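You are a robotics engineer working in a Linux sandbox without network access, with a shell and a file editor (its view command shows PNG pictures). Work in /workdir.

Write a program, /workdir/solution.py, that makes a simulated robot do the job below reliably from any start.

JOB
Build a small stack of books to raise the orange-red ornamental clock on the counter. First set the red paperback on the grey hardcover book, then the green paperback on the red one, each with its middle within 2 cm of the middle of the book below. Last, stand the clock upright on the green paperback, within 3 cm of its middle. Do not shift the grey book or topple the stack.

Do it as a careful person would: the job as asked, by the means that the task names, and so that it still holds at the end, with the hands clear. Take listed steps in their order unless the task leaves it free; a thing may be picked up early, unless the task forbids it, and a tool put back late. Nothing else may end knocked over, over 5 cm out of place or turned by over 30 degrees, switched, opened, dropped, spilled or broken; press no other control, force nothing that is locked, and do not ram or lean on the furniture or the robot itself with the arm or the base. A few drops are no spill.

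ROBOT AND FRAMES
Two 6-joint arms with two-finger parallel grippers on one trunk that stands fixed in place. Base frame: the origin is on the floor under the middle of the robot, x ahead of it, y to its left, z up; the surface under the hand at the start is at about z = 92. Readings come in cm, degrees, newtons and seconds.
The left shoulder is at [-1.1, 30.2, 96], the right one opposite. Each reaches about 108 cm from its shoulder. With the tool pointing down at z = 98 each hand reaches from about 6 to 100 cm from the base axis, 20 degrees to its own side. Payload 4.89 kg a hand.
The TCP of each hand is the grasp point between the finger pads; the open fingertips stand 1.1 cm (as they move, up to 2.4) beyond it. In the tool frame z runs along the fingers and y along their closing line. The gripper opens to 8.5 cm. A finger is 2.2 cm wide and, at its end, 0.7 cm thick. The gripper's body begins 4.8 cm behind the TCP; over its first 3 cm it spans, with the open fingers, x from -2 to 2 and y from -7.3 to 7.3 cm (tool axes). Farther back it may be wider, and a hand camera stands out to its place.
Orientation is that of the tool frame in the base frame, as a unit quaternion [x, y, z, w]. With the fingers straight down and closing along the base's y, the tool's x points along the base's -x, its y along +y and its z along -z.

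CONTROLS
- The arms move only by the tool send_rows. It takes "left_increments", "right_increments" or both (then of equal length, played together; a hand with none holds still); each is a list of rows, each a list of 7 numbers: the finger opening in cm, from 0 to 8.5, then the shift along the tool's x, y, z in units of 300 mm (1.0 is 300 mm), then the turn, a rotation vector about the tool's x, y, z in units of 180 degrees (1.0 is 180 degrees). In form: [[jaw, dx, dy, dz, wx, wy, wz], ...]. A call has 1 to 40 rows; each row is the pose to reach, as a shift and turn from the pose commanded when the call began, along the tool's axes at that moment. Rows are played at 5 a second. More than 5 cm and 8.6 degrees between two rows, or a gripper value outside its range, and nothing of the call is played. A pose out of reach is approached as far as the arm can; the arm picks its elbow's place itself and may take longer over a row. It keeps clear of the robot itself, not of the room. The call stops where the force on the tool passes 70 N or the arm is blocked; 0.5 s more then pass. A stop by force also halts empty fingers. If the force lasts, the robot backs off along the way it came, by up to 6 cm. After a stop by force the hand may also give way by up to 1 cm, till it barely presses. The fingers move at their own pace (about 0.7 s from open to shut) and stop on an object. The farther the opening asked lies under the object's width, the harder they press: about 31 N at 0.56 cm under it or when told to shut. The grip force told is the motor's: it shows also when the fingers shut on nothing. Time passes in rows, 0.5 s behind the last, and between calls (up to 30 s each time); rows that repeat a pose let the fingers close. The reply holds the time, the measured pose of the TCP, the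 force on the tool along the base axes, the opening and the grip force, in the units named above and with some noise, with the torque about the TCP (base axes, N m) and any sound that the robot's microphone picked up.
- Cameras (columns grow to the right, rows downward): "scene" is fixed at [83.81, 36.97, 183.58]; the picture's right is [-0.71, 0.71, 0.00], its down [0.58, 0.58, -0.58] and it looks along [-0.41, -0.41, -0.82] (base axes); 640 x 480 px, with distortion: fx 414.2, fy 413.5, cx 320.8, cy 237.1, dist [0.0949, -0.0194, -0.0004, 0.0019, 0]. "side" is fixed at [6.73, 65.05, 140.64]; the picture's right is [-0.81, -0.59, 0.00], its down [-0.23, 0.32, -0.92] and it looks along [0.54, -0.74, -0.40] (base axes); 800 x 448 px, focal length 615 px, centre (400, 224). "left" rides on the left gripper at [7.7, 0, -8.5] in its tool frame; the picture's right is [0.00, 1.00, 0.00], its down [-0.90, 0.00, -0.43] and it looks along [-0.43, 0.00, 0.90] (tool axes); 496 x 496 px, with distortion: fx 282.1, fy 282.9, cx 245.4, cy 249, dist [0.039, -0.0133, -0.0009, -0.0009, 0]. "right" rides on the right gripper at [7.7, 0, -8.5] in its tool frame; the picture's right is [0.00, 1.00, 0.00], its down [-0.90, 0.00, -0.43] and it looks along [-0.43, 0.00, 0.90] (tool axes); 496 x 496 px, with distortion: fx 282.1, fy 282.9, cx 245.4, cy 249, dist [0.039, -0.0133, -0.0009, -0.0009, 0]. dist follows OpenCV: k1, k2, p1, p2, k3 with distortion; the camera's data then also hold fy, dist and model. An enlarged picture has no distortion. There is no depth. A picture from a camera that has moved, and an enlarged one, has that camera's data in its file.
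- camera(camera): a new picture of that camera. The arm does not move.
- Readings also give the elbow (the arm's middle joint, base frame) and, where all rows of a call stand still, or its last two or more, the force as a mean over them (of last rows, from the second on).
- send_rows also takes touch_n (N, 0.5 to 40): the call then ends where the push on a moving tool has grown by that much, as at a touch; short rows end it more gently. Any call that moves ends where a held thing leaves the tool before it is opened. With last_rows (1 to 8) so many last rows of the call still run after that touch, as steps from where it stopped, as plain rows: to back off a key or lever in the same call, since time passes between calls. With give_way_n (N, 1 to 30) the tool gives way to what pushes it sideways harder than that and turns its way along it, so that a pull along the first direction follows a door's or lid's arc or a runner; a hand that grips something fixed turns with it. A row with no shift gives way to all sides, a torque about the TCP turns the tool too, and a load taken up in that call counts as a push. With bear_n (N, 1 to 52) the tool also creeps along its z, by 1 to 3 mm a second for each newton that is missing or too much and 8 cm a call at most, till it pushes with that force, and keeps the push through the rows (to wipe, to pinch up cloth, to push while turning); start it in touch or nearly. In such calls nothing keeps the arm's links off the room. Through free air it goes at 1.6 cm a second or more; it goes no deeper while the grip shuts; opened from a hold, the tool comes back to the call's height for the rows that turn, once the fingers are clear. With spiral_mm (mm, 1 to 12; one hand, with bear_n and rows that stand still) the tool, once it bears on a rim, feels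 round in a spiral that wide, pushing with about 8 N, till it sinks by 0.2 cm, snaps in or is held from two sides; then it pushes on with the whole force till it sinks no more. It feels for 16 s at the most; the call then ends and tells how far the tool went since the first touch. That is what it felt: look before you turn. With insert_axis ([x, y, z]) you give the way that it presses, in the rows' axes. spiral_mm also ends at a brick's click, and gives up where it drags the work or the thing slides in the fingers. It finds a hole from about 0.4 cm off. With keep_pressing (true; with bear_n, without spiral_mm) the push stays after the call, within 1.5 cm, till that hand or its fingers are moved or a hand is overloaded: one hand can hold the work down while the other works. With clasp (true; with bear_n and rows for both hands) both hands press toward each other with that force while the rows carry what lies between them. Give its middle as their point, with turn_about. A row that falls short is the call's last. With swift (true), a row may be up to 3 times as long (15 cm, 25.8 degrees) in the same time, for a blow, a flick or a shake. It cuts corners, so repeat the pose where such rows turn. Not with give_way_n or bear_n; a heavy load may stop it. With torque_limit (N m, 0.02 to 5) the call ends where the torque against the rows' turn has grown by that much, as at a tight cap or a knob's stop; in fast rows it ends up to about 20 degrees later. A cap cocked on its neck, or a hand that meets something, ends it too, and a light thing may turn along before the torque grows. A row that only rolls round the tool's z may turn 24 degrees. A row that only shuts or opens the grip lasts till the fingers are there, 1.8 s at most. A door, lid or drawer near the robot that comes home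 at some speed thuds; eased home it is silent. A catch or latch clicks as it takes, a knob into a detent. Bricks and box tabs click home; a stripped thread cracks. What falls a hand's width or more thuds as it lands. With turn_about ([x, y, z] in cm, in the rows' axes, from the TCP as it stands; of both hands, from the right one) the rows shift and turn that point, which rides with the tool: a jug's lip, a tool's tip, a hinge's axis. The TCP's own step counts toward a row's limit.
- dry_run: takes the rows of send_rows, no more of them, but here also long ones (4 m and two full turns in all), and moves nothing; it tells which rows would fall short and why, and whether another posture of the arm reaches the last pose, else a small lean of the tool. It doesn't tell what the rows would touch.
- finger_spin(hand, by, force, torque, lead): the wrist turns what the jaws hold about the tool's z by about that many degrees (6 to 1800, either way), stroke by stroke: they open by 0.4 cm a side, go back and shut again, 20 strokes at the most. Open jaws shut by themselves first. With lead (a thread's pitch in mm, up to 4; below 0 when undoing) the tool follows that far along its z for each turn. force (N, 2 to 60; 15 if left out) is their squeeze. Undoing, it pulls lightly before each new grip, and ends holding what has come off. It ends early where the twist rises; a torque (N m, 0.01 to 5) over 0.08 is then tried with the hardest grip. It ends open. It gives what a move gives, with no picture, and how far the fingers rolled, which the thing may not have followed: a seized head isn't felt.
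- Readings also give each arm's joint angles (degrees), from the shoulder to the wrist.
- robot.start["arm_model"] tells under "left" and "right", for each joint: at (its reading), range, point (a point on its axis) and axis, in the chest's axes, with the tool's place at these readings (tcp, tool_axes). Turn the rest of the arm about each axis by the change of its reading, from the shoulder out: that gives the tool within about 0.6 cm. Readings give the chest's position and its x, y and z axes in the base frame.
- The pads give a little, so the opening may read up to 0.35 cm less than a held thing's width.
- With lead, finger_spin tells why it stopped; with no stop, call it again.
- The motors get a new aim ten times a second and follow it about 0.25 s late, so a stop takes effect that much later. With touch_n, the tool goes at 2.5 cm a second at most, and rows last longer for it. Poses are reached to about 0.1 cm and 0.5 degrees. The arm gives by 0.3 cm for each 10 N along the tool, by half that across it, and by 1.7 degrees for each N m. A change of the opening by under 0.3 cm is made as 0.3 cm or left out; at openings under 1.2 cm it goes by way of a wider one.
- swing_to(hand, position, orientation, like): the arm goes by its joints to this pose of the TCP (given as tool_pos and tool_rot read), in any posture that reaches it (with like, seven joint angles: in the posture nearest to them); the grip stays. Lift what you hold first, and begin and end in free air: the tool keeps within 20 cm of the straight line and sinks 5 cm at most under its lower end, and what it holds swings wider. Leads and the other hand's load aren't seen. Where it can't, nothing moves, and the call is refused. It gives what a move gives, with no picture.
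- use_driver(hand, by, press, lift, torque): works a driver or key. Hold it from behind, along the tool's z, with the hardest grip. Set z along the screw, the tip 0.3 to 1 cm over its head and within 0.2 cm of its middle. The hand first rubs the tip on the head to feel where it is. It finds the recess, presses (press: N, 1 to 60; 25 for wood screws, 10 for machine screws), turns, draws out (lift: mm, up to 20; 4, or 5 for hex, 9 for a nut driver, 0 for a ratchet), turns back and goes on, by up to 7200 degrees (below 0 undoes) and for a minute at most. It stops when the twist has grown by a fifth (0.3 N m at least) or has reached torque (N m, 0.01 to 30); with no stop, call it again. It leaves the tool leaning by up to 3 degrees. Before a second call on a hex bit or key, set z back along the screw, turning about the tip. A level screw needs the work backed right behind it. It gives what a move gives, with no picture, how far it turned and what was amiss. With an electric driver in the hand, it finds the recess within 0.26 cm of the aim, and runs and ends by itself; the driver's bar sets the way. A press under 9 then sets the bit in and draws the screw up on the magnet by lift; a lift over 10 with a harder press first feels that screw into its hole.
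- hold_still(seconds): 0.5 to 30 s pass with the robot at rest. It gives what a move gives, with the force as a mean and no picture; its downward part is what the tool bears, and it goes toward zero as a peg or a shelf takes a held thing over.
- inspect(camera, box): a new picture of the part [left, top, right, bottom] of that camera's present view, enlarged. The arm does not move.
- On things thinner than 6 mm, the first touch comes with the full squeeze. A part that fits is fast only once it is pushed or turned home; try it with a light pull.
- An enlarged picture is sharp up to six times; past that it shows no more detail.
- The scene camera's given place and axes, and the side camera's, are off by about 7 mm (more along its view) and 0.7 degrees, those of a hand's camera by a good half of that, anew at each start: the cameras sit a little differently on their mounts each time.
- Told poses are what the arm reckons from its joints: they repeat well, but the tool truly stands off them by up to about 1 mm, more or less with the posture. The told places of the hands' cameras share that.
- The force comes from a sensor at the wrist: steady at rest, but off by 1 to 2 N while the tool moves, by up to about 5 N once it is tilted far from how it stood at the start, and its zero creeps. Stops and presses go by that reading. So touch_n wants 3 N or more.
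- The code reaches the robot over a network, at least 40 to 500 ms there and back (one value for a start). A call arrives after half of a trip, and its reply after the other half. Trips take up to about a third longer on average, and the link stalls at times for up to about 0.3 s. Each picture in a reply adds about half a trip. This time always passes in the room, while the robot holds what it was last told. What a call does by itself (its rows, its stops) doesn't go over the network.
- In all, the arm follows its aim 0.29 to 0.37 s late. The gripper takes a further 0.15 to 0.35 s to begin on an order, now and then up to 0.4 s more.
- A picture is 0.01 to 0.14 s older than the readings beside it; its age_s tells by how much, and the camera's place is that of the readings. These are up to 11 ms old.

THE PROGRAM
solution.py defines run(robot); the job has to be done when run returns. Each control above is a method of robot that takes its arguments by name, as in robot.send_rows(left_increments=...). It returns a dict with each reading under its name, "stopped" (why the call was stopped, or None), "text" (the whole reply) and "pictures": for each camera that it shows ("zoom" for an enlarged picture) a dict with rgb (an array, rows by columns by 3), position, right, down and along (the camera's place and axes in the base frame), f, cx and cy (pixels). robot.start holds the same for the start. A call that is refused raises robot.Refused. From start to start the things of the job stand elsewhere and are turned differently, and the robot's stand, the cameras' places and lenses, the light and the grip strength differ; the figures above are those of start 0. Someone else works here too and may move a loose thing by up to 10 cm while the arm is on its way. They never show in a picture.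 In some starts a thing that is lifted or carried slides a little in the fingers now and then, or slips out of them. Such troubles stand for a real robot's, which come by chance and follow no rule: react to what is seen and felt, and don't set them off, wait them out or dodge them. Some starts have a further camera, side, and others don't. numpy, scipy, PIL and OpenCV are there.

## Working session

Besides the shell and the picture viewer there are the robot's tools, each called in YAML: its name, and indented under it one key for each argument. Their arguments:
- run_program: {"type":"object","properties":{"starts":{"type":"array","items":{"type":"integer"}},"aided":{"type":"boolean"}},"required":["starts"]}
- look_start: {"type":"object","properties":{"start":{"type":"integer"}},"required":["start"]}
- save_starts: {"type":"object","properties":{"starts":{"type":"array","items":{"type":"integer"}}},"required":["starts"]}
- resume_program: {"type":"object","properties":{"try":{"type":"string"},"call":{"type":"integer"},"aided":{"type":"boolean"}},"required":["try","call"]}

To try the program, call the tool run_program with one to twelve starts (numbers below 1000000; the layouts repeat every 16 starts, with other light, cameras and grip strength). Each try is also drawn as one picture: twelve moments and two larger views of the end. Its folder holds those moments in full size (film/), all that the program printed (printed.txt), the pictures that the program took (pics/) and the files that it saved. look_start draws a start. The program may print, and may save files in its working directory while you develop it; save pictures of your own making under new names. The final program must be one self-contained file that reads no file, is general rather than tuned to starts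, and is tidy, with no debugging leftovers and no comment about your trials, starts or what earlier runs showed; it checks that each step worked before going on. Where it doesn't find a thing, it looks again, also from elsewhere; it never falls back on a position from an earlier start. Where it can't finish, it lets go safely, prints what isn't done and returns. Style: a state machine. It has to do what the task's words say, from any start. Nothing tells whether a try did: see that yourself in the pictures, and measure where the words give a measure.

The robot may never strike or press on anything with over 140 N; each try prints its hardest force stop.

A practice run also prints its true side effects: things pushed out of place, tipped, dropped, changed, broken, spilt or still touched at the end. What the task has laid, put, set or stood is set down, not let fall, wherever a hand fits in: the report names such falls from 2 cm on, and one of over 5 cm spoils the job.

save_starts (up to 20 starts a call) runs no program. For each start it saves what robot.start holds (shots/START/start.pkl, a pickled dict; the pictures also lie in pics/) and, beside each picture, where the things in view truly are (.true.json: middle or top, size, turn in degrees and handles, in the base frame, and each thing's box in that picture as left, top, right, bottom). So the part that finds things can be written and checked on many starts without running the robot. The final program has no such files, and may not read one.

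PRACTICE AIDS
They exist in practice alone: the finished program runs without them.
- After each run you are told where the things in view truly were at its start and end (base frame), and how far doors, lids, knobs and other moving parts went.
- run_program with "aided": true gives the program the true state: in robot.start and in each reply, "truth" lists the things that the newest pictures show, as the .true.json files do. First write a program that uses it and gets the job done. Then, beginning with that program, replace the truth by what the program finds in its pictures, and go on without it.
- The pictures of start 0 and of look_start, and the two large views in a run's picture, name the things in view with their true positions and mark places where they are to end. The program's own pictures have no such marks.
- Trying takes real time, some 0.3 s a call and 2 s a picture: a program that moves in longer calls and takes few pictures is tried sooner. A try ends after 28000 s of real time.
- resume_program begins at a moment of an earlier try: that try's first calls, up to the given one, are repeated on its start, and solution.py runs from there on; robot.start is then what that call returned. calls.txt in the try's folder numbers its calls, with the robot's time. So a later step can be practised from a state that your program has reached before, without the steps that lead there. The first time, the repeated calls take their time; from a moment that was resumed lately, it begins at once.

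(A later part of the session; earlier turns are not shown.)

```bash
cd /workdir/dev && cat p3_vision.py
```

```text
# -------------------------------------------------------------------------------------- shapes

class Shape:
    """A slab: x runs along its height, y along its width and z through its thickness."""

    def __init__(self, size, tint, faces, spacing, tiers=None):
        """tiers: height and width of the boxes on its foot that enclose it, if not just one."""
        self.half = np.array(size) / 2
        self.boxes = [np.array([height, width, size[2]]) / 2 for height, width in tiers or [size[:2]]]
        self.tint = tint
        self.faces = [np.array(corners, float) for corners, _ in faces]
        self.tinted = np.array([tinted for _, tinted in faces])
        spans = np.array([np.cross(f, np.roll(f, -1, 0)).sum(0) / 2 for f in self.faces])
        self.areas, self.normals = np.linalg.norm(spans, axis=1), unit(spans)
        self.middles = np.array([f.mean(0) for f in self.faces])
        self.vertices = np.concatenate(self.faces)
        self.ends = np.cumsum([0] + [len(f) for f in self.faces])
        self.corners = self.half * np.array(list(itertools.product((-1, 1), repeat=3)))
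        lattice = np.array(list(itertools.product(*(np.linspace(-1, 1, 2 + int(h / 1.3)) for h in self.half))))
        self.shell = self.half * lattice[np.abs(lattice).max(1) == 1]
        points, runs, owners = [], [], []
        for index, face in enumerate(self.faces):
            for a, b in zip(face, np.roll(face, -1, 0)):
                count = max(1, round(np.linalg.norm(b - a) / spacing))
                points += [a + (b - a) * (i + 0.5) / count for i in range(count)]
                runs += [(b - a) / count] * count
                owners += [index] * count
        self.points, self.runs, self.owners = np.array(points), np.array(runs), np.array(owners)
        self.on_face = self.points + 0.6 * unit(np.cross(self.normals[owners], self.runs))
        self.on_next_face = self.points - 0.6 * self.normals[owners]

    def distance(self, frame, points):
        """Signed distance of points from the shape."""
        return np.min([box_distance(moved(frame, (box[0] - self.half[0]) * frame[:3, 0]), box, points)
                       for box in self.boxes], 0)

    def bottom(self, frame):
        return to_base(frame, self.corners)[:, 2].min()

    def top(self, frame):
        return to_base(frame, self.corners)[:, 2].max()


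def prism(outline, back, front):
    """Front, back and side faces over a counter-clockwise outline."""
    sides = [[(*a, back), (*b, back), (*b, front), (*a, front)]
             for a, b in zip(outline, outline[1:] + outline[:1])]
    return [[(*p, front) for p in outline], [(*p, back) for p in outline[::-1]]] + sides


def book_shape(size, tint):
    """The covers, the spine (at -y) and the tail (at -x) carry the tint, the other edges do not."""
    x, y, z = np.array(size) / 2
    faces = prism([(-x, -y), (x, -y), (x, y), (-x, y)], -z, z)
    return Shape(size, tint, [(f, bool(tint) and i not in (3, 4)) for i, f in enumerate(faces)], 1.8 if tint else 2.6)


def clock_shape():
    """The scalloped case with its white dial, which faces +z."""
    side = [(17.3, 1.3), (17.0, 2.4), (15.5, 3.5), (14.6, 4.7), (13.1, 5.0), (12.0, 5.8), (10.9, 5.4),
            (9.8, 5.8), (8.5, 5.0), (7.1, 4.8), (6.4, 3.8), (4.7, 3.9), (4.0, 6.0), (1.8, 5.4),
            (0.0, 6.0), (0.0, 3.2), (0.8, 1.9)]
    outline = [(18.2, 0.0)] + side + [(height, -width) for height, width in side[::-1]]
    faces = prism([(height - 9.3, width) for height, width in outline], -2.0, 1.9)
    dial = [(1.65 + 3.6 * cos(a), 3.6 * sin(a), 2.2) for a in range(0, 360, 20)]
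    return Shape((18.6, 12.6, 4.8), "red", [(f, True) for f in faces] + [(dial, False)], 2.2,
                 [(12.8, 12.6), (15.2, 10.0), (17.0, 7.0), (18.6, 3.6)])


SHAPES = {"green": book_shape((17.5, 11.0, 3.0), "green"),
          "red": book_shape((17.5, 11.0, 3.4), "red"),
          "clock": clock_shape(),
          "grey": book_shape((23.5, 16.0, 3.2), None)}


# -------------------------------------------------------------------------------------- seeing

class View:
    """One picture with its camera, its colour maps and the robot's body as it stood."""

    def __init__(self, picture, on_hand, balls):
        self.place = np.array(picture["position"], float)
        self.axes = np.column_stack([picture["right"], picture["down"], picture["along"]])
        self.focal = np.array([picture["f"], picture.get("fy", picture["f"])], float)
        self.centre = np.array([picture["cx"], picture["cy"]], float)
        self.dist = np.array(picture.get("dist", np.zeros(5)), float)
        self.error = (0.35, 0.006) if on_hand else (0.8, 0.014)
        centres, radii = balls
        outside = np.linalg.norm(centres - self.place, axis=1) > radii + 0.3
        self.balls, self.radii = centres[outside] - self.place, radii[outside]
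        rgb = cv2.GaussianBlur(np.asarray(picture["rgb"], np.float32)[..., :3], (0, 0), 0.8)
        self.size = np.array(rgb.shape[1::-1])
        log = np.log(rgb + 8)
        cast = (log - log[..., 1:2])[::4, ::4]
        neutral = (np.abs(cast).max(-1) < 0.2) & (rgb[::4, ::4, 1] > 70)
        if neutral.any():
            log -= np.median(cast[neutral], 0)
        red, green, blue = cv2.split(log)
        self.tones = cv2.merge([green, 1.5 * (red - green), 1.5 * (blue - green)])
        self.tints = {"red": np.clip((red - np.maximum(green, blue) - 0.1) / 0.45, 0, 1),
                      "green": np.clip((np.minimum(green - red, 2 * (green - blue)) - 0.08) / 0.3, 0, 1)}

    def project(self, points):
        local = (points - self.place) @ self.axes
        flat = np.clip(local[..., :2] / np.maximum(local[..., 2:], 0.1), -1.6, 1.6)
        x, y = flat[..., 0], flat[..., 1]
        k1, k2, p1, p2, k3 = self.dist
        r = x * x + y * y
        scale = 1 + r * (k1 + r * (k2 + r * k3))
        bent = np.stack([x * scale + 2 * p1 * x * y + p2 * (r + 2 * x * x),
                         y * scale + p1 * (r + 2 * y * y) + 2 * p2 * x * y], -1)
        return bent * self.focal + self.centre

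    def ray(self, pixel):
        matrix = np.array([[self.focal[0], 0, self.centre[0]], [0, self.focal[1], self.centre[1]], [0, 0, 1]])
        x, y = cv2.undistortPoints(np.array([[pixel]], float), matrix, self.dist)[0, 0]
        return unit(self.axes @ [x, y, 1])

    def scale(self, point):
        """Pixels to the cm at a point."""
        return self.focal[0] / max((point - self.place) @ self.axes[:, 2], 5.0)

    def doubt(self, point):
        """How far, in cm at a point, the camera's mounting may put it off."""
        return math.hypot(self.error[0], self.error[1] * np.linalg.norm(point - self.place))

    def sees(self, points, others):
        """Which points are in the picture and hidden neither by the robot nor by the other things."""
        pixels = self.project(points)
        rays = points - self.place
        seen = np.all((pixels > 3) & (pixels < self.size - 4), -1) & (rays @ self.axes[:, 2] > 2)
        length = np.linalg.norm(rays, axis=1, keepdims=True)
        along = (rays / length) @ self.balls.T
        miss = np.sum(self.balls ** 2, 1) - along ** 2
        seen &= ~np.any((along > 0) & (along < length + 0.5) & (miss < (self.radii + 0.35) ** 2), 1)
        return seen & ~self.hidden(points, others, 0.8)

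    def hidden(self, points, others, depth):
        """Which points lie at least depth behind the surface of one of the other things."""
        rays, result = points - self.place, np.zeros(len(points), bool)
        for name, frame in others.items():
            origin, local = to_frame(frame, self.place), rays @ frame[:3, :3] + 1e-9
            a, b = (-SHAPES[name].half - origin) / local, (SHAPES[name].half - origin) / local
            enter, leave = np.minimum(a, b).max(1), np.maximum(a, b).min(1)
            result |= (enter < leave) & (enter > 0) & (enter < 1 - depth / np.linalg.norm(rays, axis=1))
        return result


def sample(image, pixels):
    flat = pixels.reshape(len(pixels), -1, 2).astype(np.float32)
    values = cv2.remap(image, flat[..., 0], flat[..., 1], cv2.INTER_LINEAR, borderMode=cv2.BORDER_REPLICATE)
    return values.reshape(pixels.shape[:-1] + image.shape[2:])


def outline(shape, frame, view, others):
    """Where a view should show edges of a shape.

    Gives their points, pixels, runs and normals in the picture, and whether each is a border
    of the tint; the normal then points out of the tinted area.
    """
    eye = to_frame(frame, view.place)
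    facing = np.sum(shape.normals * (eye - shape.middles), 1) > 0
    vertices = view.project(to_base(frame, shape.vertices))
    origin = np.maximum(vertices.min(0), 0) - 5
    extent = np.minimum(vertices.max(0), view.size) + 5 - origin
    if extent.min() < 12:
        return None
    labels = np.zeros((2 * extent[::-1]).astype(int), np.uint8)
    drawn = np.round(32 * (vertices - origin)).astype(np.int32)
    for i in np.flatnonzero(facing):
        cv2.fillPoly(labels, [drawn[shape.ends[i]:shape.ends[i + 1]]], 1 if shape.tinted[i] else int(i) + 2, shift=4)
    chosen = facing[shape.owners]
    points = to_base(frame, shape.points[chosen])
    pixels = view.project(points)
    runs = view.project(points + shape.runs[chosen] @ frame[:3, :3].T / 2) - pixels
    normals = unit(runs[:, ::-1] * [1, -1])
    sides = []
    for step in (-1.5, 1.5):
        cell = np.clip(np.round(2 * (pixels + step * normals - origin)).astype(int), 0,
                       np.array(labels.shape[::-1]) - 1)
        sides.append(labels[cell[:, 1], cell[:, 0]])
    border = (sides[0] == 1) != (sides[1] == 1)
    normals[sides[1] == 1] *= -1
    beside = to_base(frame, np.concatenate([shape.on_face[chosen], shape.on_next_face[chosen]]))
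    face_hidden, next_hidden = np.split(view.hidden(beside, others, -0.05), 2)
    border &= shape.tinted[shape.owners[chosen]] | ~next_hidden
    keep = (sides[0] != sides[1]) & (np.linalg.norm(runs, axis=1) > 0.5) & view.sees(points, others) & ~face_hidden
    if keep.sum() < 4:
        return None
    return points[keep], pixels[keep], runs[keep], normals[keep], border[keep]


def edge_strength(shape, view, pixels, runs, normals, border, steps):
    """Strength, from 0 to 1, of the expected kind of edge at each step along the normals."""
    along = np.linspace(-0.8, 0.8, 5)[:, None] * runs[:, None, None]
    middle = pixels[:, None, None] + steps[:, None, None] * normals[:, None, None] + along
    across = max(1.0, steps[1] - steps[0]) * normals[:, None, None]
    change = sample(view.tones, middle + across) - sample(view.tones, middle - across)
    contrast = np.linalg.norm(change.mean(2), axis=-1)
    strength = contrast / (contrast + 0.06)
    if shape.tint:
        tint = view.tints[shape.tint]
        fall = (sample(tint, middle - across) - sample(tint, middle + across)).mean(2)
        strength = np.where(border[:, None], np.maximum(fall, 0) / (np.abs(fall) + 0.25), strength)
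    return strength


def find_edges(shape, view, edges, shift, reach):
    """Offset in pixels and strength of the best edge within reach pixels of each expected one."""
    _, pixels, runs, normals, border = edges
    steps = np.linspace(-reach, reach, 2 * min(math.ceil(reach), 14) + 1)
    strength = edge_strength(shape, view, pixels + shift, runs, normals, border, steps)
    inner = strength[:, 1:-1]
    peaks = inner * (inner >= strength[:, :-2]) * (inner >= strength[:, 2:])
    best = np.argmax(peaks * np.exp(-0.7 * (steps[1:-1] / reach) ** 2), 1)
    rows = np.arange(len(best))
    before, at, after = (strength[rows, best + i] for i in range(3))
    nudge = np.clip((after - before) / np.maximum(2 * (2 * at - before - after), 1e-6), -0.5, 0.5)
    return steps[best + 1] + nudge * (steps[1] - steps[0]), peaks[rows, best]


class Fit:
    """A shape's pose fitted to the edges in some views, and how well it agrees with them."""

    RESTING = (50, 50, 1e-3, 1e-3, 1e-3, 200)
    FREE = (50, 50, 20, 40, 40, 200)
    HELD = (2, 2, 0.1, 1, 1, 15)
    LOOSE = (3, 3, 0.2, 8, 8, 20)

    def __init__(self, name, frame, views, others, reach=2.5, freedom=RESTING, joint=None):
        """freedom: how far, in cm and degrees, the pose may move along and about the axes of joint."""
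        self.shape, self.frame, self.views, self.others = SHAPES[name], frame, views, others
        self.joint = pose(frame[:3, 3], np.eye(3)) if joint is None else joint
        self.spread = np.array(freedom, float) * np.repeat([1, math.pi / 180], 3)
        self.change, self.doubt = np.zeros(6 + 2 * len(views)), 10.0
        while reach > 0.5:
            self._improve(reach)
            reach *= 0.65
        self._improve(0.5)
        self._improve(0.4)
        self._judge()

    def _edges(self):
        for i, view in enumerate(self.views):
            edges = outline(self.shape, self.frame, view, self.others)
            if edges:
                yield slice(6 + 2 * i, 8 + 2 * i), view, view.scale(self.frame[:3, 3]), edges

    def _improve(self, reach):
        """One robust least-squares step on the pose and on a small shift of each picture."""
        middle, basis = self.frame[:3, 3], self.joint[:3, :3]
        pivot = to_base(self.joint, self.change[:3])
        prior = np.concatenate([self.spread] + [[view.doubt(middle)] * 2 for view in self.views]) ** -2
        slopes, offsets, weights, widths = [], [], [], []
        for shift, view, scale, edges in self._edges():
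            points, pixels, _, normals, border = edges
            span = max(3.0, scale * math.hypot(reach, view.doubt(middle) * min(reach, 2.0)))
            offset, strength = find_edges(self.shape, view, edges, scale * self.change[shift], span)
            push = np.stack([np.sum((view.project(points + 0.01 * a) - pixels) * normals, 1) * 100
                             for a in np.eye(3)], 1)
            slope = np.zeros((len(points), len(prior)))
            slope[:, :3] = push @ basis
            slope[:, 3:6] = np.cross(points - pivot, push) @ basis
            slope[:, shift] = scale * normals
            noise = math.hypot(1.0, 0.12 * scale)
            trust = np.where(border | (self.shape.tint is None), 1.0, 0.4 if reach < 1.2 else 0.05)
            slopes.append(slope)
            offsets.append(offset)
            weights.append(trust * strength ** 2 / noise ** 2)
            widths.append(np.full(len(points), max(noise, 0.3 * span)))
        if not slopes:
            return
        slopes, offsets, weights, widths = map(np.concatenate, (slopes, offsets, weights, widths))
        weight = weights
        for _ in range(4):
            spread = np.linalg.inv(slopes.T @ (weight[:, None] * slopes) + np.diag(prior))
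            step = spread @ (slopes.T @ (weight * offsets) - prior * self.change)
            weight = weights / (1 + ((offsets - slopes @ step) / widths) ** 2) ** 2
        self.change += step
        self.doubt = math.sqrt(spread[0, 0] + spread[1, 1])
        rotation = Rotation.from_rotvec(basis @ step[3:6]).as_matrix()
        self.frame = moved(turned(self.frame, rotation, pivot), basis @ step[:3])

    def _judge(self):
        """seen: the length of outline in view; quality and merit: how much of it the pictures bear out."""
        hits = self.seen = 0.0
        for shift, view, scale, edges in self._edges():
            _, pixels, runs, normals, border = edges
            slack = math.hypot(1.2, 0.15 * scale)
            offset, strength = find_edges(self.shape, view, edges, scale * self.change[shift], 3 * slack)
            found = np.clip(strength / 0.45, 0, 1) * np.exp(-0.5 * (offset / slack) ** 4)
            if self.shape.tint:
                inside = pixels + scale * self.change[shift] - 2 * slack * normals
                found *= np.where(border, np.clip(2.5 * sample(view.tints[self.shape.tint], inside[:, None])[:, 0], 0, 1), 1)
            length = 2 * np.linalg.norm(runs, axis=1) / scale
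            length *= np.where(border | (self.shape.tint is None), 1.0, 0.25)
            astray = np.linalg.norm(self.change[shift]) / view.doubt(self.frame[:3, 3])
            hits += found @ length / (1 + (astray / 4) ** 6)
            self.seen += length.sum()
        self.quality = hits / (self.seen + 4)
        self.merit = hits / (self.seen + 30)
        self.score = 2 * hits - self.seen
        self.doubt /= max(self.quality, 0.1) ** 2


def resting_poses(name):
    """The ways a thing can rest on a level top, at the origin."""
    ways = [axes(AHEAD, -LEFT)] + [turn(AHEAD, roll) for roll in (0, 90, 180, 270)]
    return [pose(UP * (np.abs(way[2]) @ SHAPES[name].half), way) for way in ways]


def blobs(view, tint):
    """Ray and solid angle of each patch of a tint, largest first."""
    mask = cv2.morphologyEx((view.tints[tint] > 0.7).astype(np.uint8), cv2.MORPH_OPEN, np.ones((3, 3)))
    count, _, stats, middles = cv2.connectedComponentsWithStats(mask)
    order = sorted(range(1, count), key=lambda i: -stats[i, cv2.CC_STAT_AREA])[:6]
    return [(view.ray(middles[i]), stats[i, cv2.CC_STAT_AREA] / view.focal.prod()) for i in order]


def rough_match(shape, frame, view, others):
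    """How well a shape covers a patch of its tint in one view, without fitting."""
    edges = outline(shape, frame, view, others)
    if not edges:
        return 0.0
    _, pixels, runs, normals, border = edges
    scale = view.scale(frame[:3, 3])
    probes = pixels[:, None] + scale * np.array([-1.2, -0.5, 0.7, 1.6])[:, None] * normals[:, None]
    length = border * 2 * np.linalg.norm(runs, axis=1) / scale
    return float(length @ (sample(view.tints[shape.tint], probes) @ [0.5, 0.5, -0.5, -0.5]) / (length.sum() + 10))


def tinted_guesses(name, views, others, floor, count=7):
    """The poses on a top at the height floor that best explain the patches of a thing's tint."""
    shape, guesses = SHAPES[name], []
    ways = [turned(way, turn(UP, yaw), way[:3, 3]) for way in resting_poses(name) for yaw in range(0, 360, 20)]
    for view in views:
        for ray, size in blobs(view, shape.tint):
            distance = (floor + 5 - view.place[2]) / min(ray[2], -1e-3)
            spot = view.place + distance * ray
            if not (12 < size * distance ** 2 < 700 and 10 < spot[0] < 120 and abs(spot[1]) < 130):
                continue
            tried = []
            for way in ways:
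                shown = shape.areas * shape.tinted * np.maximum(-(shape.normals @ way[:3, :3].T) @ ray, 0)
                if not 0.5 < shown.sum() / (size * distance ** 2) < 3:
                    continue
                middle = to_base(way, shown @ shape.middles / shown.sum()) + floor * UP
                frame = moved(way, floor * UP + view.place + ray * (middle[2] - view.place[2]) / ray[2] - middle)
                tried.append((rough_match(shape, frame, view, others), frame))
            tried.sort(key=lambda guess: -guess[0])
            guesses += [(match + np.mean([rough_match(shape, frame, v, others) for v in views]), frame)
                        for match, frame in tried[:8]]
    chosen = []
    for _, frame in sorted(guesses, key=lambda guess: -guess[0]):
        if all(d > 4 or a > 25 for d, a in (apart(frame, other) for other in chosen)):
            chosen.append(frame)
    return chosen[:count]


def plain_guesses(name, views, others, floor, count=5):
    """The poses of a lying book whose top rectangle shows best in the pictures, seen from above."""
    half, cell = SHAPES[name].half, 0.5
    xs, ys = np.arange(5, 125, cell), np.arange(-80, 80, cell)
    grid = np.stack(np.broadcast_arrays(xs[:, None], ys, floor + 2 * half[2]), -1)
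    layers = []
    for view in views:
        coarse = grid[::2, ::2]
        seen = view.sees(coarse.reshape(-1, 3), others).reshape(coarse.shape[:2])
        seen = cv2.erode(cv2.resize(seen.astype(np.float32), grid.shape[1::-1]), np.ones((5, 5)))
        top = cv2.GaussianBlur(sample(view.tones[..., 0].copy(), view.project(grid)), (0, 0), 0.7)
        layers.append((np.gradient(top), seen))
    cover = sum(seen for _, seen in layers)
    yaws, ridges = np.arange(0, 180, 5), []
    for yaw in yaws:
        kernel = np.zeros((11, 11), np.float32)
        for t in np.linspace(-5, 5, 21):
            kernel[round(5 + t * cos(yaw)), round(5 + t * sin(yaw))] += 1 / 21
        total = 0.1
        for (dx, dy), seen in layers:
            contrast = np.abs(cv2.filter2D((dy * cos(yaw) - dx * sin(yaw)).astype(np.float32), -1, kernel))
            total = total + seen * cv2.dilate(contrast / (contrast + 0.025), np.ones((3, 3)))
        ridges.append(total / (cover + 0.5))
    pad, scores = 40, []

    def stripe(ridge, along, across, length, offset):
        cells = np.round((np.linspace(-1, 1, 9)[:, None] * length * along + offset * across) / cell).astype(int) + pad
        return np.mean([ridge[i:i + len(xs) - 2 * pad, j:j + len(ys) - 2 * pad] for i, j in cells], 0)

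    for i, yaw in enumerate(yaws):
        u, v = np.array([cos(yaw), sin(yaw)]), np.array([-sin(yaw), cos(yaw)])
        sides = [stripe(ridge, a, b, length - 2, sign * offset) - stripe(ridge, a, b, length - 4, sign * (offset - 4))
                 for ridge, a, b, length, offset in ((ridges[i], u, v, half[0], half[1]),
                                                     (ridges[(i + 18) % 36], v, u, half[1], half[0]))
                 for sign in (-1, 1)]
        scores.append(np.mean(sides, 0) + 0.7 * np.min(sides, 0))
    scores, guesses = np.array(scores), []
    for _ in range(count):
        k, i, j = np.unravel_index(np.argmax(scores), scores.shape)
        guesses.append(pose([xs[i + pad], ys[j + pad], floor + half[2]], turn(UP, yaws[k])))
        scores[:, max(i - 3, 0):i + 4, max(j - 3, 0):j + 4] = -1
    return guesses
```

```bash
cd /workdir/dev && cat p4_scene.py p5_robot.py
```

```text
# --------------------------------------------------------------------------------------- scene

def slant(frame):
    """How far a thing is from resting squarely on one of its faces."""
    return math.degrees(math.acos(min(1.0, np.abs(frame[2, :3]).max())))


def squared(name, frame, floor):
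    """The nearest pose in which a thing rests squarely on a top at the height floor."""
    index = np.abs(frame[2, :3]).argmax()
    upward = frame[:3, index] * np.sign(frame[2, index])
    rotation = turn(np.cross(upward, UP), angle(upward, UP)) @ frame[:3, :3]
    return pose(level(frame[:3, 3]) + (floor + SHAPES[name].half[index]) * UP, rotation)


def lies_flat(frame):
    return abs(frame[2, 2]) > cos(5)


class Scene:
    """Where the things are, as far as the pictures tell."""

    SURE, FOUND = 0.75, 0.52

    def __init__(self):
        self.frames, self.doubts, self.last = {}, {}, {}

    def others(self, *names):
        return {other: frame for other, frame in self.frames.items() if other not in names}

    def missing(self):
        return [name for name in SHAPES if name not in self.frames]

    def covers(self, upper, lower):
        """Whether one thing is, at least in part, over another."""
        points = to_base(self.frames[upper], 0.9 * SHAPES[upper].points)
        frame = self.frames[lower]
        sunk = level(points) + frame[2, 3] * UP
        return bool(np.any((SHAPES[lower].distance(frame, sunk) < 0)
                           & (points[:, 2] > SHAPES[lower].top(frame) - 0.5))) and lies_flat(frame)

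    def loads(self, name):
        return [other for other in self.others(name) if self.covers(other, name)]

    def offset(self, name, below):
        """How far a thing's middle is from that of the book it rests on; inf if it does not."""
        if name not in self.frames or below not in self.frames:
            return math.inf
        frame, under = self.frames[name], self.frames[below]
        right_way_up = frame[2, 0] > cos(5) if name == "clock" else lies_flat(frame)
        if not (right_way_up and lies_flat(under)
                and abs(SHAPES[name].bottom(frame) - SHAPES[below].top(under)) < 1):
            return math.inf
        return float(np.linalg.norm(level(frame[:3, 3] - under[:3, 3])))

    def put(self, name, frame, doubt=10.0):
        """Note where a thing should be after the robot has handled it."""
        self.frames[name], self.last[name], self.doubts[name] = frame, frame, doubt

    def check_held(self, name, frame, grip, views):
        """Find a held thing where the hands should have it, or else where it may have slid to."""
        self.put(name, frame, 0.6)
        others = self.others(name)
        pivot = np.mean([tool[:3, 3] for tool in grip.at(frame).values()], 0)
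        joint = pose(pivot, frame[:3, :3] @ axes(grip.across, np.ones(3)))
        fit = Fit(name, frame, views, others, 2.5, Fit.HELD, joint)
        if fit.quality < self.SURE:
            guesses = [moved(turned(frame, turn(joint[:3, 2], spin), pivot), joint[:3, :2] @ shift)
                       for spin in (0, 30, -30) for shift in itertools.product(range(-4, 5, 2), repeat=2)]
            slid = max((Fit(name, guess, views, others, 2.0, Fit.LOOSE, joint) for guess in guesses),
                       key=lambda fit: fit.merit)
            fit = slid if slid.merit > fit.merit + 0.08 else fit
        if fit.quality > self.FOUND:
            self._accept(name, fit)

    def update(self, views, held=None):
        """Follow each thing from where it was, from the top down, and search for those that are missing."""
        for name in sorted(self.others(held), key=lambda name: -self.frames[name][2, 3]):
            self._follow(name, views, held)
        while True:
            found = {}
            for name in self.missing():
                fit = self._search(name, views, held)
                if fit and fit.quality > self.SURE and fit.score > 100:
                    self._accept(name, fit)
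                elif fit and fit.score > 40:
                    found[name] = fit
            found = {name: fit for name, fit in found.items() if self._possible(name, fit.frame)}
            if not found:
                return
            self._accept(*max(found.items(), key=lambda item: item[1].merit))

    def _follow(self, name, views, held):
        """Keep a thing where it was unless the pictures clearly favour another place."""
        frame, loads = self.frames[name], self.loads(name)
        fit = Fit(name, frame, views, self.others(name), 2.0, Fit.RESTING if slant(frame) < 1 else Fit.FREE)
        if fit.quality < self.SURE or (loads and name != "grey"):
            rival = self._search(name, views, held)
            if (rival and rival.score > max(fit.score, 0) + 20
                    and (rival.quality > fit.quality + 0.12 or rival.score > 2 * fit.score + 30)):
                fit = rival
        if fit.quality > self.FOUND and fit.seen > 20:
            self._accept(name, fit)
        elif fit.score < -20 and not loads:
            del self.frames[name]

    def _accept(self, name, fit):
        """Take a fit; where it agrees with the pose so far, weigh the two by their doubts."""
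        frame, doubt = fit.frame, fit.doubt
        if name in self.frames:
            distance, rotation = apart(self.frames[name], frame)
            if distance < 2.5 * math.hypot(doubt, self.doubts[name]) and rotation < 4 + 5 * doubt:
                share = round(20 * self.doubts[name] ** 3 / (self.doubts[name] ** 3 + doubt ** 3))
                frame = between(self.frames[name], frame, 20)[share - 1] if share else self.frames[name]
                doubt = min(doubt, self.doubts[name])
        self.put(name, frame, doubt)

    def _floors(self, name, held):
        return [COUNTER] + [SHAPES[other].top(frame) for other, frame in self.others(name).items()
                            if other not in (held, "clock") and name != "grey" and lies_flat(frame)]

    def _possible(self, name, frame):
        """Whether a thing can be there: not inside another, and not in the air."""
        shape = SHAPES[name]
        points = to_base(frame, np.concatenate([shape.points, 0.6 * shape.points, 0.2 * shape.points]))
        gap = min((SHAPES[key].distance(other, points).min() for key, other in self.others(name).items()),
                  default=math.inf)
        return gap > -1.2 and (shape.bottom(frame) < COUNTER + 1.5 or gap < 1.5)

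    def _guesses(self, name, views, floors):
        """Where a thing may be: as the pictures suggest, or a little off its last place, any way up."""
        guess, reach = (tinted_guesses, 3.0) if SHAPES[name].tint else (plain_guesses, 1.2)
        last = self.last.get(name)
        for floor in floors:
            for frame in guess(name, views, self.others(name), floor):
                if last is None or apart(frame, last)[0] < 30:
                    yield frame, reach
        if last is not None and lies_flat(last):
            flips = [np.eye(3)] + [turn(axis, 180) for axis in np.eye(3) if SHAPES[name].tint]
            for flip, x, y in itertools.product(flips, (0, 3, -3), (0, 3, -3)):
                yield last @ pose([x, y, 0], flip), 1.6

    def _search(self, name, views, held):
        """The best fit of a thing that rests on the counter or on a book, or leans on one; or None."""
        def rank(fit):
            return fit.score - 0.1 * apart(fit.frame, self.last.get(name, fit.frame))[1]

        others, floors = self.others(name), self._floors(name, held)
        fits = [Fit(name, frame, views, others, reach) for frame, reach in self._guesses(name, views, floors)]
        best = max((fit for fit in fits if self._possible(name, fit.frame)), key=rank, default=None)
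        fits.sort(key=lambda fit: -fit.merit)
        for start in [] if name == "grey" or (best and best.quality > self.SURE) else fits[:4]:
            fit = Fit(name, start.frame, views, others, 3.0, Fit.FREE)
            bottom, lead = SHAPES[name].bottom(fit.frame), 25
            if slant(fit.frame) < 6:
                floor = min(floors, key=lambda floor: abs(floor - bottom))
                fit, lead = Fit(name, squared(name, fit.frame, floor), views, others, 1.5), 0
            if self._possible(name, fit.frame) and (not best or rank(fit) > rank(best) + lead):
                best = fit
        return best if best and best.quality > self.FOUND else None


# --------------------------------------------------------------------------------------- robot

class Setback(Exception):
    """A step did not go as planned."""


class Body:
    """The robot: its newest readings, its moves and its pictures."""

    def __init__(self, robot):
        self.robot, self.reading = robot, robot.start
        self.arms = {hand: Arm(hand, robot.start) for hand in HANDS}
        self.cameras = list(robot.start["pictures"])
        self.jaws = dict.fromkeys(HANDS, OPEN)

    def tool(self, hand):
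        rotation = Rotation.from_quat(self.reading[f"{hand}_tool_rot"]).as_matrix()
        return pose(self.reading[f"{hand}_tool_pos"], rotation)

    def joints(self, hand):
        return np.array(self.reading[f"{hand}_joint angles"])[Arm.TURNING]

    def width(self, hand):
        return self.reading[f"{hand}_grip_width"]

    def force(self, hand):
        return np.array(self.reading[f"{hand}_force"])

    def balls(self, hand):
        centres, radii = self.arms[hand].balls(self.joints(hand), self.width(hand))
        gripper = to_base(self.tool(hand), Arm.gripper(self.width(hand))[:, :3])
        return np.concatenate([gripper, centres[0, len(gripper):]]), radii

    def views(self, pictures):
        balls = [np.concatenate(part) for part in zip(*map(self.balls, HANDS))]
        return [View(picture, camera in HANDS, balls) for camera, picture in pictures.items()]

    def look(self):
        return self.views({camera: self.robot.camera(camera=camera)["pictures"][camera] for camera in self.cameras})

    def play(self, paths, **options):
        """Move the hands along paths of equal length; gives why they stopped early, or None."""
        for first in range(0, max(map(len, paths.values())), 40):
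            rows = {}
            for hand, path in paths.items():
                steps = np.linalg.inv(self.tool(hand)) @ np.asarray(path[first:first + 40])
                rows[f"{hand}_increments"] = np.column_stack([
                    np.full(len(steps), self.jaws[hand]), steps[:, :3, 3] / 30,
                    Rotation.from_matrix(steps[:, :3, :3]).as_rotvec() / math.pi]).tolist()
            self.reading = self.robot.send_rows(**rows, **options)
            if self.reading["stopped"]:
                return self.reading["stopped"]
        return None

    def move(self, goals, step=2.0, **options):
        """Move the hands together along straight lines."""
        return self.play(lines({hand: self.tool(hand) for hand in goals}, goals, step), **options)

    def set_jaws(self, hand, opening):
        self.jaws[hand] = opening
        self.play({hand: [self.tool(hand)] * 3})

    def shortfall(self, goals):
        return max(apart(self.tool(hand), goal)[0] for hand, goal in goals.items())


class Room:
    """Ways for the arms that keep clear of the counter, the things and each other."""

    def __init__(self, body, scene):
        self.body, self.scene = body, scene

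    def joints(self, paths):
        return {hand: self.body.arms[hand].joints(path) for hand, path in paths.items()}

    def gaps(self, paths, opening, spared=(), held=None, sag=0.0, alone=False):
        """For each row of some paths of joint angles, the least gap to the things and the idle arm.

        It is -inf where a pose is out of reach or the arms would meet the counter or themselves.
        The spared things may be touched; held has the poses of the first one while it is carried,
        and it needs room to slide down by sag.
        """
        arms, things = self.body.arms, self.scene.others(*spared)
        moving, fine = [], True
        for hand, joints in paths.items():
            centres, radii = arms[hand].balls(np.nan_to_num(joints), opening)
            fine = (fine & ~np.isnan(joints[:, 0])
                    & ((centres[:, :Arm.UPPER, 2] - radii[:Arm.UPPER]).min(1) > COUNTER + 0.2)
                    & (ball_gaps((centres[:, :Arm.WRIST], radii[:Arm.WRIST]),
                                 (centres[:, Arm.FORE:], radii[Arm.FORE:])) > 1))
            moving.append((centres, radii))
        if len(moving) == 2:
            fine &= ball_gaps(*moving) > 1.5
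        gaps = [np.full(len(fine), 10.0)]
        if held is not None:
            points = np.einsum("nij,bj->nbi", held[:, :3, :3], SHAPES[spared[0]].shell) + held[:, None, :3, 3]
            moving += [(points - drop * UP, np.zeros(points.shape[1])) for drop in {0.0, sag}]
            gaps.append(points[..., 2].min(1) - COUNTER)
        for centres, radii in moving:
            gaps += [(SHAPES[name].distance(frame, centres) - radii).min(1) for name, frame in things.items()]
            for hand in HANDS:
                if hand not in paths and not alone:
                    idle, sizes = self.body.balls(hand)
                    gaps.append(ball_gaps((centres, radii), (idle[None], sizes)) - 1)
        return np.where(fine, np.min(gaps, 0), -math.inf)

    def strain(self, paths, opening, spared):
        """A cost for working along paths: tight gaps, awkward joints, reaching past the things."""
        joints = {hand: self.body.arms[hand].follow(path) for hand, path in paths.items()}
        if any(angles is None for angles in joints.values()):
            return math.inf
        gap = self.gaps(joints, opening, spared, alone=True).min()
        if gap < 0.45:
            return math.inf
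        farthest = max(to_base(frame, SHAPES[name].corners)[:, 0].max() for name, frame in self.scene.frames.items())
        cost = 12 * max(0.0, 2.5 - gap)
        for hand, angles in joints.items():
            centres, radii = self.body.arms[hand].balls(angles, opening)
            cost += 2 * max(0.0, (centres[..., 0] + radii).max() - farthest)
            cost += 0.6 * max(0.0, 35 - angles[:, 2].min()) + 0.4 * max(0.0, np.abs(angles[:, 4] - 90).max() - 45)
        return cost

    def swing(self, starts, goals):
        """The largest turn of a joint between two sets of tool poses."""
        turns = [np.diff(self.body.arms[hand].joints([starts[hand], goal]), axis=0) for hand, goal in goals.items()]
        return np.nan_to_num(np.abs(turns), nan=360).max()

    def free_way(self, hand, goal, opening):
        """The cheapest safe path of an empty hand to a pose, or None."""
        arm, here = self.body.arms[hand], self.body.tool(hand)
        ends = np.array([self.body.joints(hand), arm.joints(goal)[0]])
        if np.isnan(ends).any():
            return None
        inward = [unit(level(arm.base - end[:3, 3])) for end in (here, goal)]
        best, way = math.inf, None
        for rise, pull in ((0, 0), (5, 0), (10, 0), (8, 10), (18, 0), (16, 16), (26, 12)):
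            raised = [arm.joints(moved(end, rise * UP + pull * back))[0] for end, back in zip((here, goal), inward)]
            for stops in ([raised[:1], raised[1:], raised] if rise else [[]]):
                joints = np.array([ends[0], *stops, ends[1]])
                if np.isnan(joints).any():
                    continue
                joints = np.concatenate([ends[:1]] + [np.linspace(a, b, 2 + int(np.abs(b - a).max() / 4))[1:]
                                                      for a, b in zip(joints, joints[1:])])
                gaps = self.gaps({hand: joints}, max(opening, self.body.width(hand)))
                cost = len(joints) + 3 * np.sum(np.maximum(4 - gaps[1:], 0) ** 2)
                if gaps[1:].min() > max(-1.0, min(1.0, gaps[0] - 0.3)) and cost < best:
                    best, way = cost, line([here, *arm.poses(joints)[1:-1], goal], 4, 7.5)
        return way

    def carrying_way(self, name, grip, goal, alone=False):
        """Cost and poses of a low, clear path for a held thing; inf and None if there is none."""
        start = self.scene.frames[name]
        direct = line([start, goal], 1.5, 4)
        aside = unit(np.cross(UP, goal[:3, 3] - start[:3, 3]))
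        rises, best, way = np.arange(0.0, 26.0), math.inf, None
        for detour in (0, 10, -10, 20, -20):
            middle = moved(direct[len(direct) // 2], detour * aside)
            poses = np.concatenate([[start], line([start, middle, goal], 1.5, 4) if detour else direct])
            grid = np.tile(poses, (len(rises), 1, 1))
            grid[:, 2, 3] += np.repeat(rises, len(poses))
            gaps = self.gaps(self.joints(grip.at(grid)), grip.width, [name], grid, grip.SAG, alone)
            gaps = gaps.reshape(len(rises), -1)
            if not np.all(np.any(gaps > CARRY_GAP, 0)):
                continue
            index = np.arange(len(poses))
            needed = rises[np.argmax(gaps > CARRY_GAP, 0)]
            rise = np.max(needed - 1.5 * np.maximum(np.abs(index[:, None] - index) - 1, 0), 1)
            poses[:, 2, 3] += rise
            path = np.concatenate([[start], poses, [goal]])
            cost = len(path) + 2 * rise.max()
            if cost < best and all(self.body.arms[hand].follow(tools) is not None for hand, tools in grip.at(path).items()):
                best, way = cost, path
            if best < len(direct) + 20:
                break
        return best, way

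    def sliding_way(self, name, goal):
        """The poses of a book that slides straight to goal, or None if it would push something."""
        poses = np.concatenate([[self.scene.frames[name]], line([self.scene.frames[name], goal], 0.5, 2)])
        points = np.einsum("nij,bj->nbi", poses[:, :3, :3], SHAPES[name].shell) + poses[:, None, :3, 3]
        gaps = np.array([SHAPES[other].distance(frame, points).min(1) for other, frame in self.scene.others(name).items()])
        return poses if np.all(gaps > np.minimum(gaps[:, :1] - 0.2, 1.0)) else None

    def lookout(self, hand, target, offset):
        """The handiest tool pose whose camera looks at a target from about that offset, or None."""
        poses = np.array([camera_pose(target + turn(UP, swing) @ offset, target, roll)
                          for swing in (0, 20, -20) for roll in range(90, 271, 30)])
        joints = self.body.arms[hand].joints(poses)
        costs = (np.abs(joints - self.body.joints(hand)).max(1) + np.abs(joints[:, 4] - 90)
                 + np.repeat([0, 60, 60], len(poses) // 3))
        costs[self.gaps({hand: joints}, OPEN, alone=True) < 4] = math.inf
        return poses[costs.argmin()] if np.isfinite(costs).any() else None
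```

```bash
cd /workdir/dev && cat p6_grips.py
```

```text
# --------------------------------------------------------------------------------------- grips

class Grip:
    """How a thing is held; tools has the pose of each holding hand in the thing's frame."""

    def __init__(self, tools, across, width, opening, cost):
        self.tools, self.across, self.width, self.opening, self.cost = tools, across, width, opening, cost

    def at(self, frames):
        return {hand: frames @ tool for hand, tool in self.tools.items()}

    def thing(self, body):
        """Where the held thing is, going by the hands."""
        frames = np.array([body.tool(hand) @ np.linalg.inv(tool) for hand, tool in self.tools.items()])
        return pose(frames[:, :3, 3].mean(0), Rotation.from_matrix(frames[:, :3, :3]).mean().as_matrix())

    def note(self, body, frame):
        """Take it that the held thing is at frame now."""
        self.tools = {hand: np.linalg.inv(frame) @ body.tool(hand) for hand in self.tools}


class Pinch(Grip):
    """One hand has the thing between its fingers."""

    STEP, SWING, ROWS, SAG = 1.5, 4.0, 40, 2.5

    def ready(self, frame):
        return self.at(frame)

    def hover(self, frame):
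        return {hand: moved(tool, -9 * tool[:3, 2]) for hand, tool in self.at(frame).items()}

    def close(self, body, frame):
        for hand in self.tools:
            body.set_jaws(hand, 0.0)
            self.note(body, moved(frame, frame[:3, :3] @ self.across * (to_frame(frame, body.tool(hand)[:3, 3]) @ self.across)))

    def holds(self, body):
        return all(-2 < body.width(hand) - self.width < 1 for hand in self.tools)

    def play(self, body, frames, **options):
        return body.play(self.at(frames), **options)

    def open(self, body):
        for hand in self.tools:
            body.set_jaws(hand, self.opening)


class Clasp(Grip):
    """Both hands press their fingertips on opposite edges; across points to the left hand."""

    STEP, SWING, ROWS, SAG = 0.5, 1.2, 16, 0.0
    SQUEEZE, GIVE = 26.0, 0.019

    def __init__(self, tools, across, cost):
        super().__init__(tools, across, OPEN, OPEN, cost)
        self.zero = dict.fromkeys(HANDS, np.zeros(3))

    def _spread(self, tools, frames, distance):
        result = {hand: np.array(poses) for hand, poses in tools.items()}
        for hand, sign in zip(HANDS, (1, -1)):
            result[hand][..., :3, 3] += sign * distance * frames[..., :3, :3] @ self.across
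        return result

    def _squeeze(self, body):
        across = self.thing(body)[:3, :3] @ self.across
        left, right = (body.force(hand) - self.zero[hand] for hand in HANDS)
        return (left - right) @ across / 2

    def ready(self, frame):
        return self._spread(self.at(frame), frame, 1.2)

    def hover(self, frame):
        return {hand: moved(tool, 7 * UP) for hand, tool in self.ready(frame).items()}

    def close(self, body, frame):
        body.play({hand: [body.tool(hand)] * 3 for hand in HANDS})
        self.zero = {hand: body.force(hand) for hand in HANDS}
        body.move(self._spread({hand: body.tool(hand) for hand in HANDS}, frame, -1.4), 0.25)
        for _ in range(3):
            if self._squeeze(body) > self.SQUEEZE - 4:
                break
            self.note(body, frame)
            self.play(body, np.array([frame] * 3))
        self.note(body, frame)

    def holds(self, body):
        return self._squeeze(body) > 8

    def play(self, body, frames, **options):
        slack = self.GIVE * (self.SQUEEZE - self._squeeze(body))
        return body.play(self._spread(self.at(frames), frames, -slack), **options)

    def open(self, body):
        body.move(self._spread({hand: body.tool(hand) for hand in HANDS}, self.thing(body), 1.6), 0.25)


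class Press(Grip):
    """One hand's fingertips bear on the cover of a lying book, to slide it."""

    FORCE = 18.0

    def ready(self, frame):
        return {hand: moved(tool, 0.7 * UP) for hand, tool in self.at(frame).items()}

    def hover(self, frame):
        return {hand: moved(tool, 7 * UP) for hand, tool in self.at(frame).items()}

    def slide(self, body, frames):
        """Feel down to the cover and take the book through frames; tells whether that went through."""
        body.move({hand: moved(tool, -1.2 * UP) for hand, tool in self.at(frames[0]).items()}, 0.25, touch_n=4)
        self.note(body, frames[0])
        return not body.play(self.at(np.concatenate([frames[[0] * 4], frames])), bear_n=self.FORCE)


def presses(name, frame):
    upward = UP * np.sign(frame[2, 2])
    for hand, along, lean in itertools.product(HANDS, (AHEAD, -AHEAD, LEFT, -LEFT), (0, 20, -20, 35, -35)):
        rotation = axes(turn(along, lean) @ -upward, along)
        tool = pose(upward * (SHAPES[name].half[2] + 1.1 * (cos(lean) + abs(sin(lean)))), rotation)
        yield Press({hand: tool}, UP, OPEN, OPEN, 0.5 * abs(lean) + 10 * abs(along[1]))


def pinches(name, frame):
    """Grips by the thickness on the edge that is uppermost."""
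    half = SHAPES[name].half
    depth, shifts, dislike = (4.2, (0,), 0.4) if name == "clock" else (3.6, (0, 2.5, -2.5), 1.0)
    for outward in (AHEAD, -AHEAD, LEFT, -LEFT):
        if frame[2, :3] @ outward < 0.6:
            continue
        for hand, lean, flip, shift, play in itertools.product(HANDS, (0, 12, -12, 24, -24, 36, -36, 48, -48),
                                                               (1, -1), shifts, (3.0, 1.8)):
            place = outward * (np.abs(outward) @ half - depth + 2 * abs(sin(lean))) + shift * np.cross(UP, outward)
            tool = pose(place, axes(turn(UP, lean) @ -outward, flip * UP))
            cost = dislike * abs(lean) + 5 * abs(shift) + 7 * (3 - play)
            yield Pinch({hand: tool}, UP, 2 * half[2], 2 * half[2] + play, cost)


def clasps(name, frame):
    """Two-handed grips on opposite edges of a book that lies or leans."""
    half, upward = SHAPES[name].half, UP * np.sign(frame[2, 2])
    if name == "clock" or abs(frame[2, 2]) < 0.6:
        return
    for across, tilts in itertools.product((AHEAD, -AHEAD, LEFT, -LEFT), itertools.product((30, 20, 10, 40), repeat=2)):
        tools = {}
        for hand, outward, tilt in zip(HANDS, (across, -across), tilts):
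            z = -upward * cos(tilt) - outward * sin(tilt)
            rotation = axes(z, np.cross(outward, z))
            corner = outward * (np.abs(across) @ half) + upward * (max(0.45 + 2.2 * sin(tilt), 1.3) - half[2])
            tools[hand] = pose(corner - rotation @ [1.1, 0, 1.1], rotation)
        yield Clasp(tools, across, 0.4 * sum(abs(tilt - 26) for tilt in tilts) + 15 * (1 - frame[1, :3] @ across))


class Placing:
    """Setting a held thing down squarely at goal; landing is its pose as it touches down."""

    def __init__(self, name, grip, goal):
        self.name, self.grip, self.goal = name, grip, goal
        self.landing, self.opening = goal, grip.opening

    def above(self):
        return moved(self.landing, (CARRY_GAP + self.grip.SAG + 0.5) * UP)

    def tool_paths(self):
        return lines(self.grip.at(self.goal), self.grip.hover(self.goal))

    def release(self, body):
        self.grip.open(body)
        return body.move(self.grip.hover(self.grip.thing(body)) if isinstance(self.grip, Pinch)
                         else {hand: moved(body.tool(hand), 7 * UP) for hand in HANDS}, 1.5)


class Laying(Placing):
    """Laying down a pinched book: its far edge lands first, then the near one rides the lower finger down."""

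    SLOPE, OPENING, CREEP = 35.0, 6.0, 0.8

    def __init__(self, name, grip, goal):
        super().__init__(name, grip, goal)
        (self.hand, tool), half = next(iter(grip.tools.items())), SHAPES[name].half
        index = np.abs(tool[:2, 2]).argmax()
        self.length = 2 * half[index]
        self.ahead = goal[:3, index] * np.sign(tool[index, 2])
        self.hinge = goal[:3, 3] + self.ahead * (half[index] - self.CREEP) - half[2] * UP
        self.axis = np.cross(UP, self.ahead)
        self.landing, self.opening = turned(moved(goal, -self.CREEP * self.ahead), turn(self.axis, self.SLOPE), self.hinge), self.OPENING

    def _lowering(self, start):
        """Tool poses that take the near edge down, the finger drawing out from under it in time."""
        def slope(degrees):
            return self.ahead * cos(degrees) - UP * sin(degrees)

        rise = turn(self.axis, -90) @ slope(self.SLOPE)
        under = start[:3, 3] + fingertip(self.OPENING) * start[:3, 2] - self.OPENING / 2 * rise
        inside = (under - self.hinge) @ slope(self.SLOPE) + self.length
        poses = [start]
        for height in np.linspace(self.length * sin(self.SLOPE - 8), 0.85, 12):
            edge = self.hinge - self.length * slope(math.degrees(math.asin(height / self.length)))
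            tilt = self.SLOPE + min(len(poses), 5)
            tip = edge + min(inside, height - 0.55) * slope(tilt) + ((under - self.hinge) @ self.axis) * self.axis
            poses.append(turned(moved(start, tip - under), turn(self.axis, tilt - self.SLOPE), tip))
        clear = moved(poses[-1], -2 * slope(self.SLOPE + 5))
        return poses + [clear], moved(clear, 7 * UP - 2 * self.ahead)

    def tool_paths(self):
        poses, away = self._lowering(self.grip.at(self.landing)[self.hand])
        return {self.hand: np.array(poses + [away])}

    def release(self, body):
        start = body.tool(self.hand)
        body.set_jaws(self.hand, self.OPENING)
        poses, away = self._lowering(start)
        return (body.play({self.hand: line(poses, 0.4)}, touch_n=12)
                or body.move({self.hand: away}, 1.5))


def placing(name, grip, goal):
    return (Laying if isinstance(grip, Pinch) and lies_flat(goal) else Placing)(name, grip, goal)


def goal_pose(name, under, top, heading, spin, flip):
    """A thing's pose on a top, over the middle of under, spun against the end of it that points along heading."""
    length = turn(UP, spin) @ unit(level(under[:3, 0])) * math.copysign(1, under[:3, 0] @ heading)
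    half = SHAPES[name].half
    if name == "clock":
        return pose(level(under[:3, 3]) + (top + half[0]) * UP, axes(np.cross(UP, length), length))
    return pose(level(under[:3, 3]) + (top + half[2]) * UP, axes(flip * UP, flip * np.cross(UP, length)))
```

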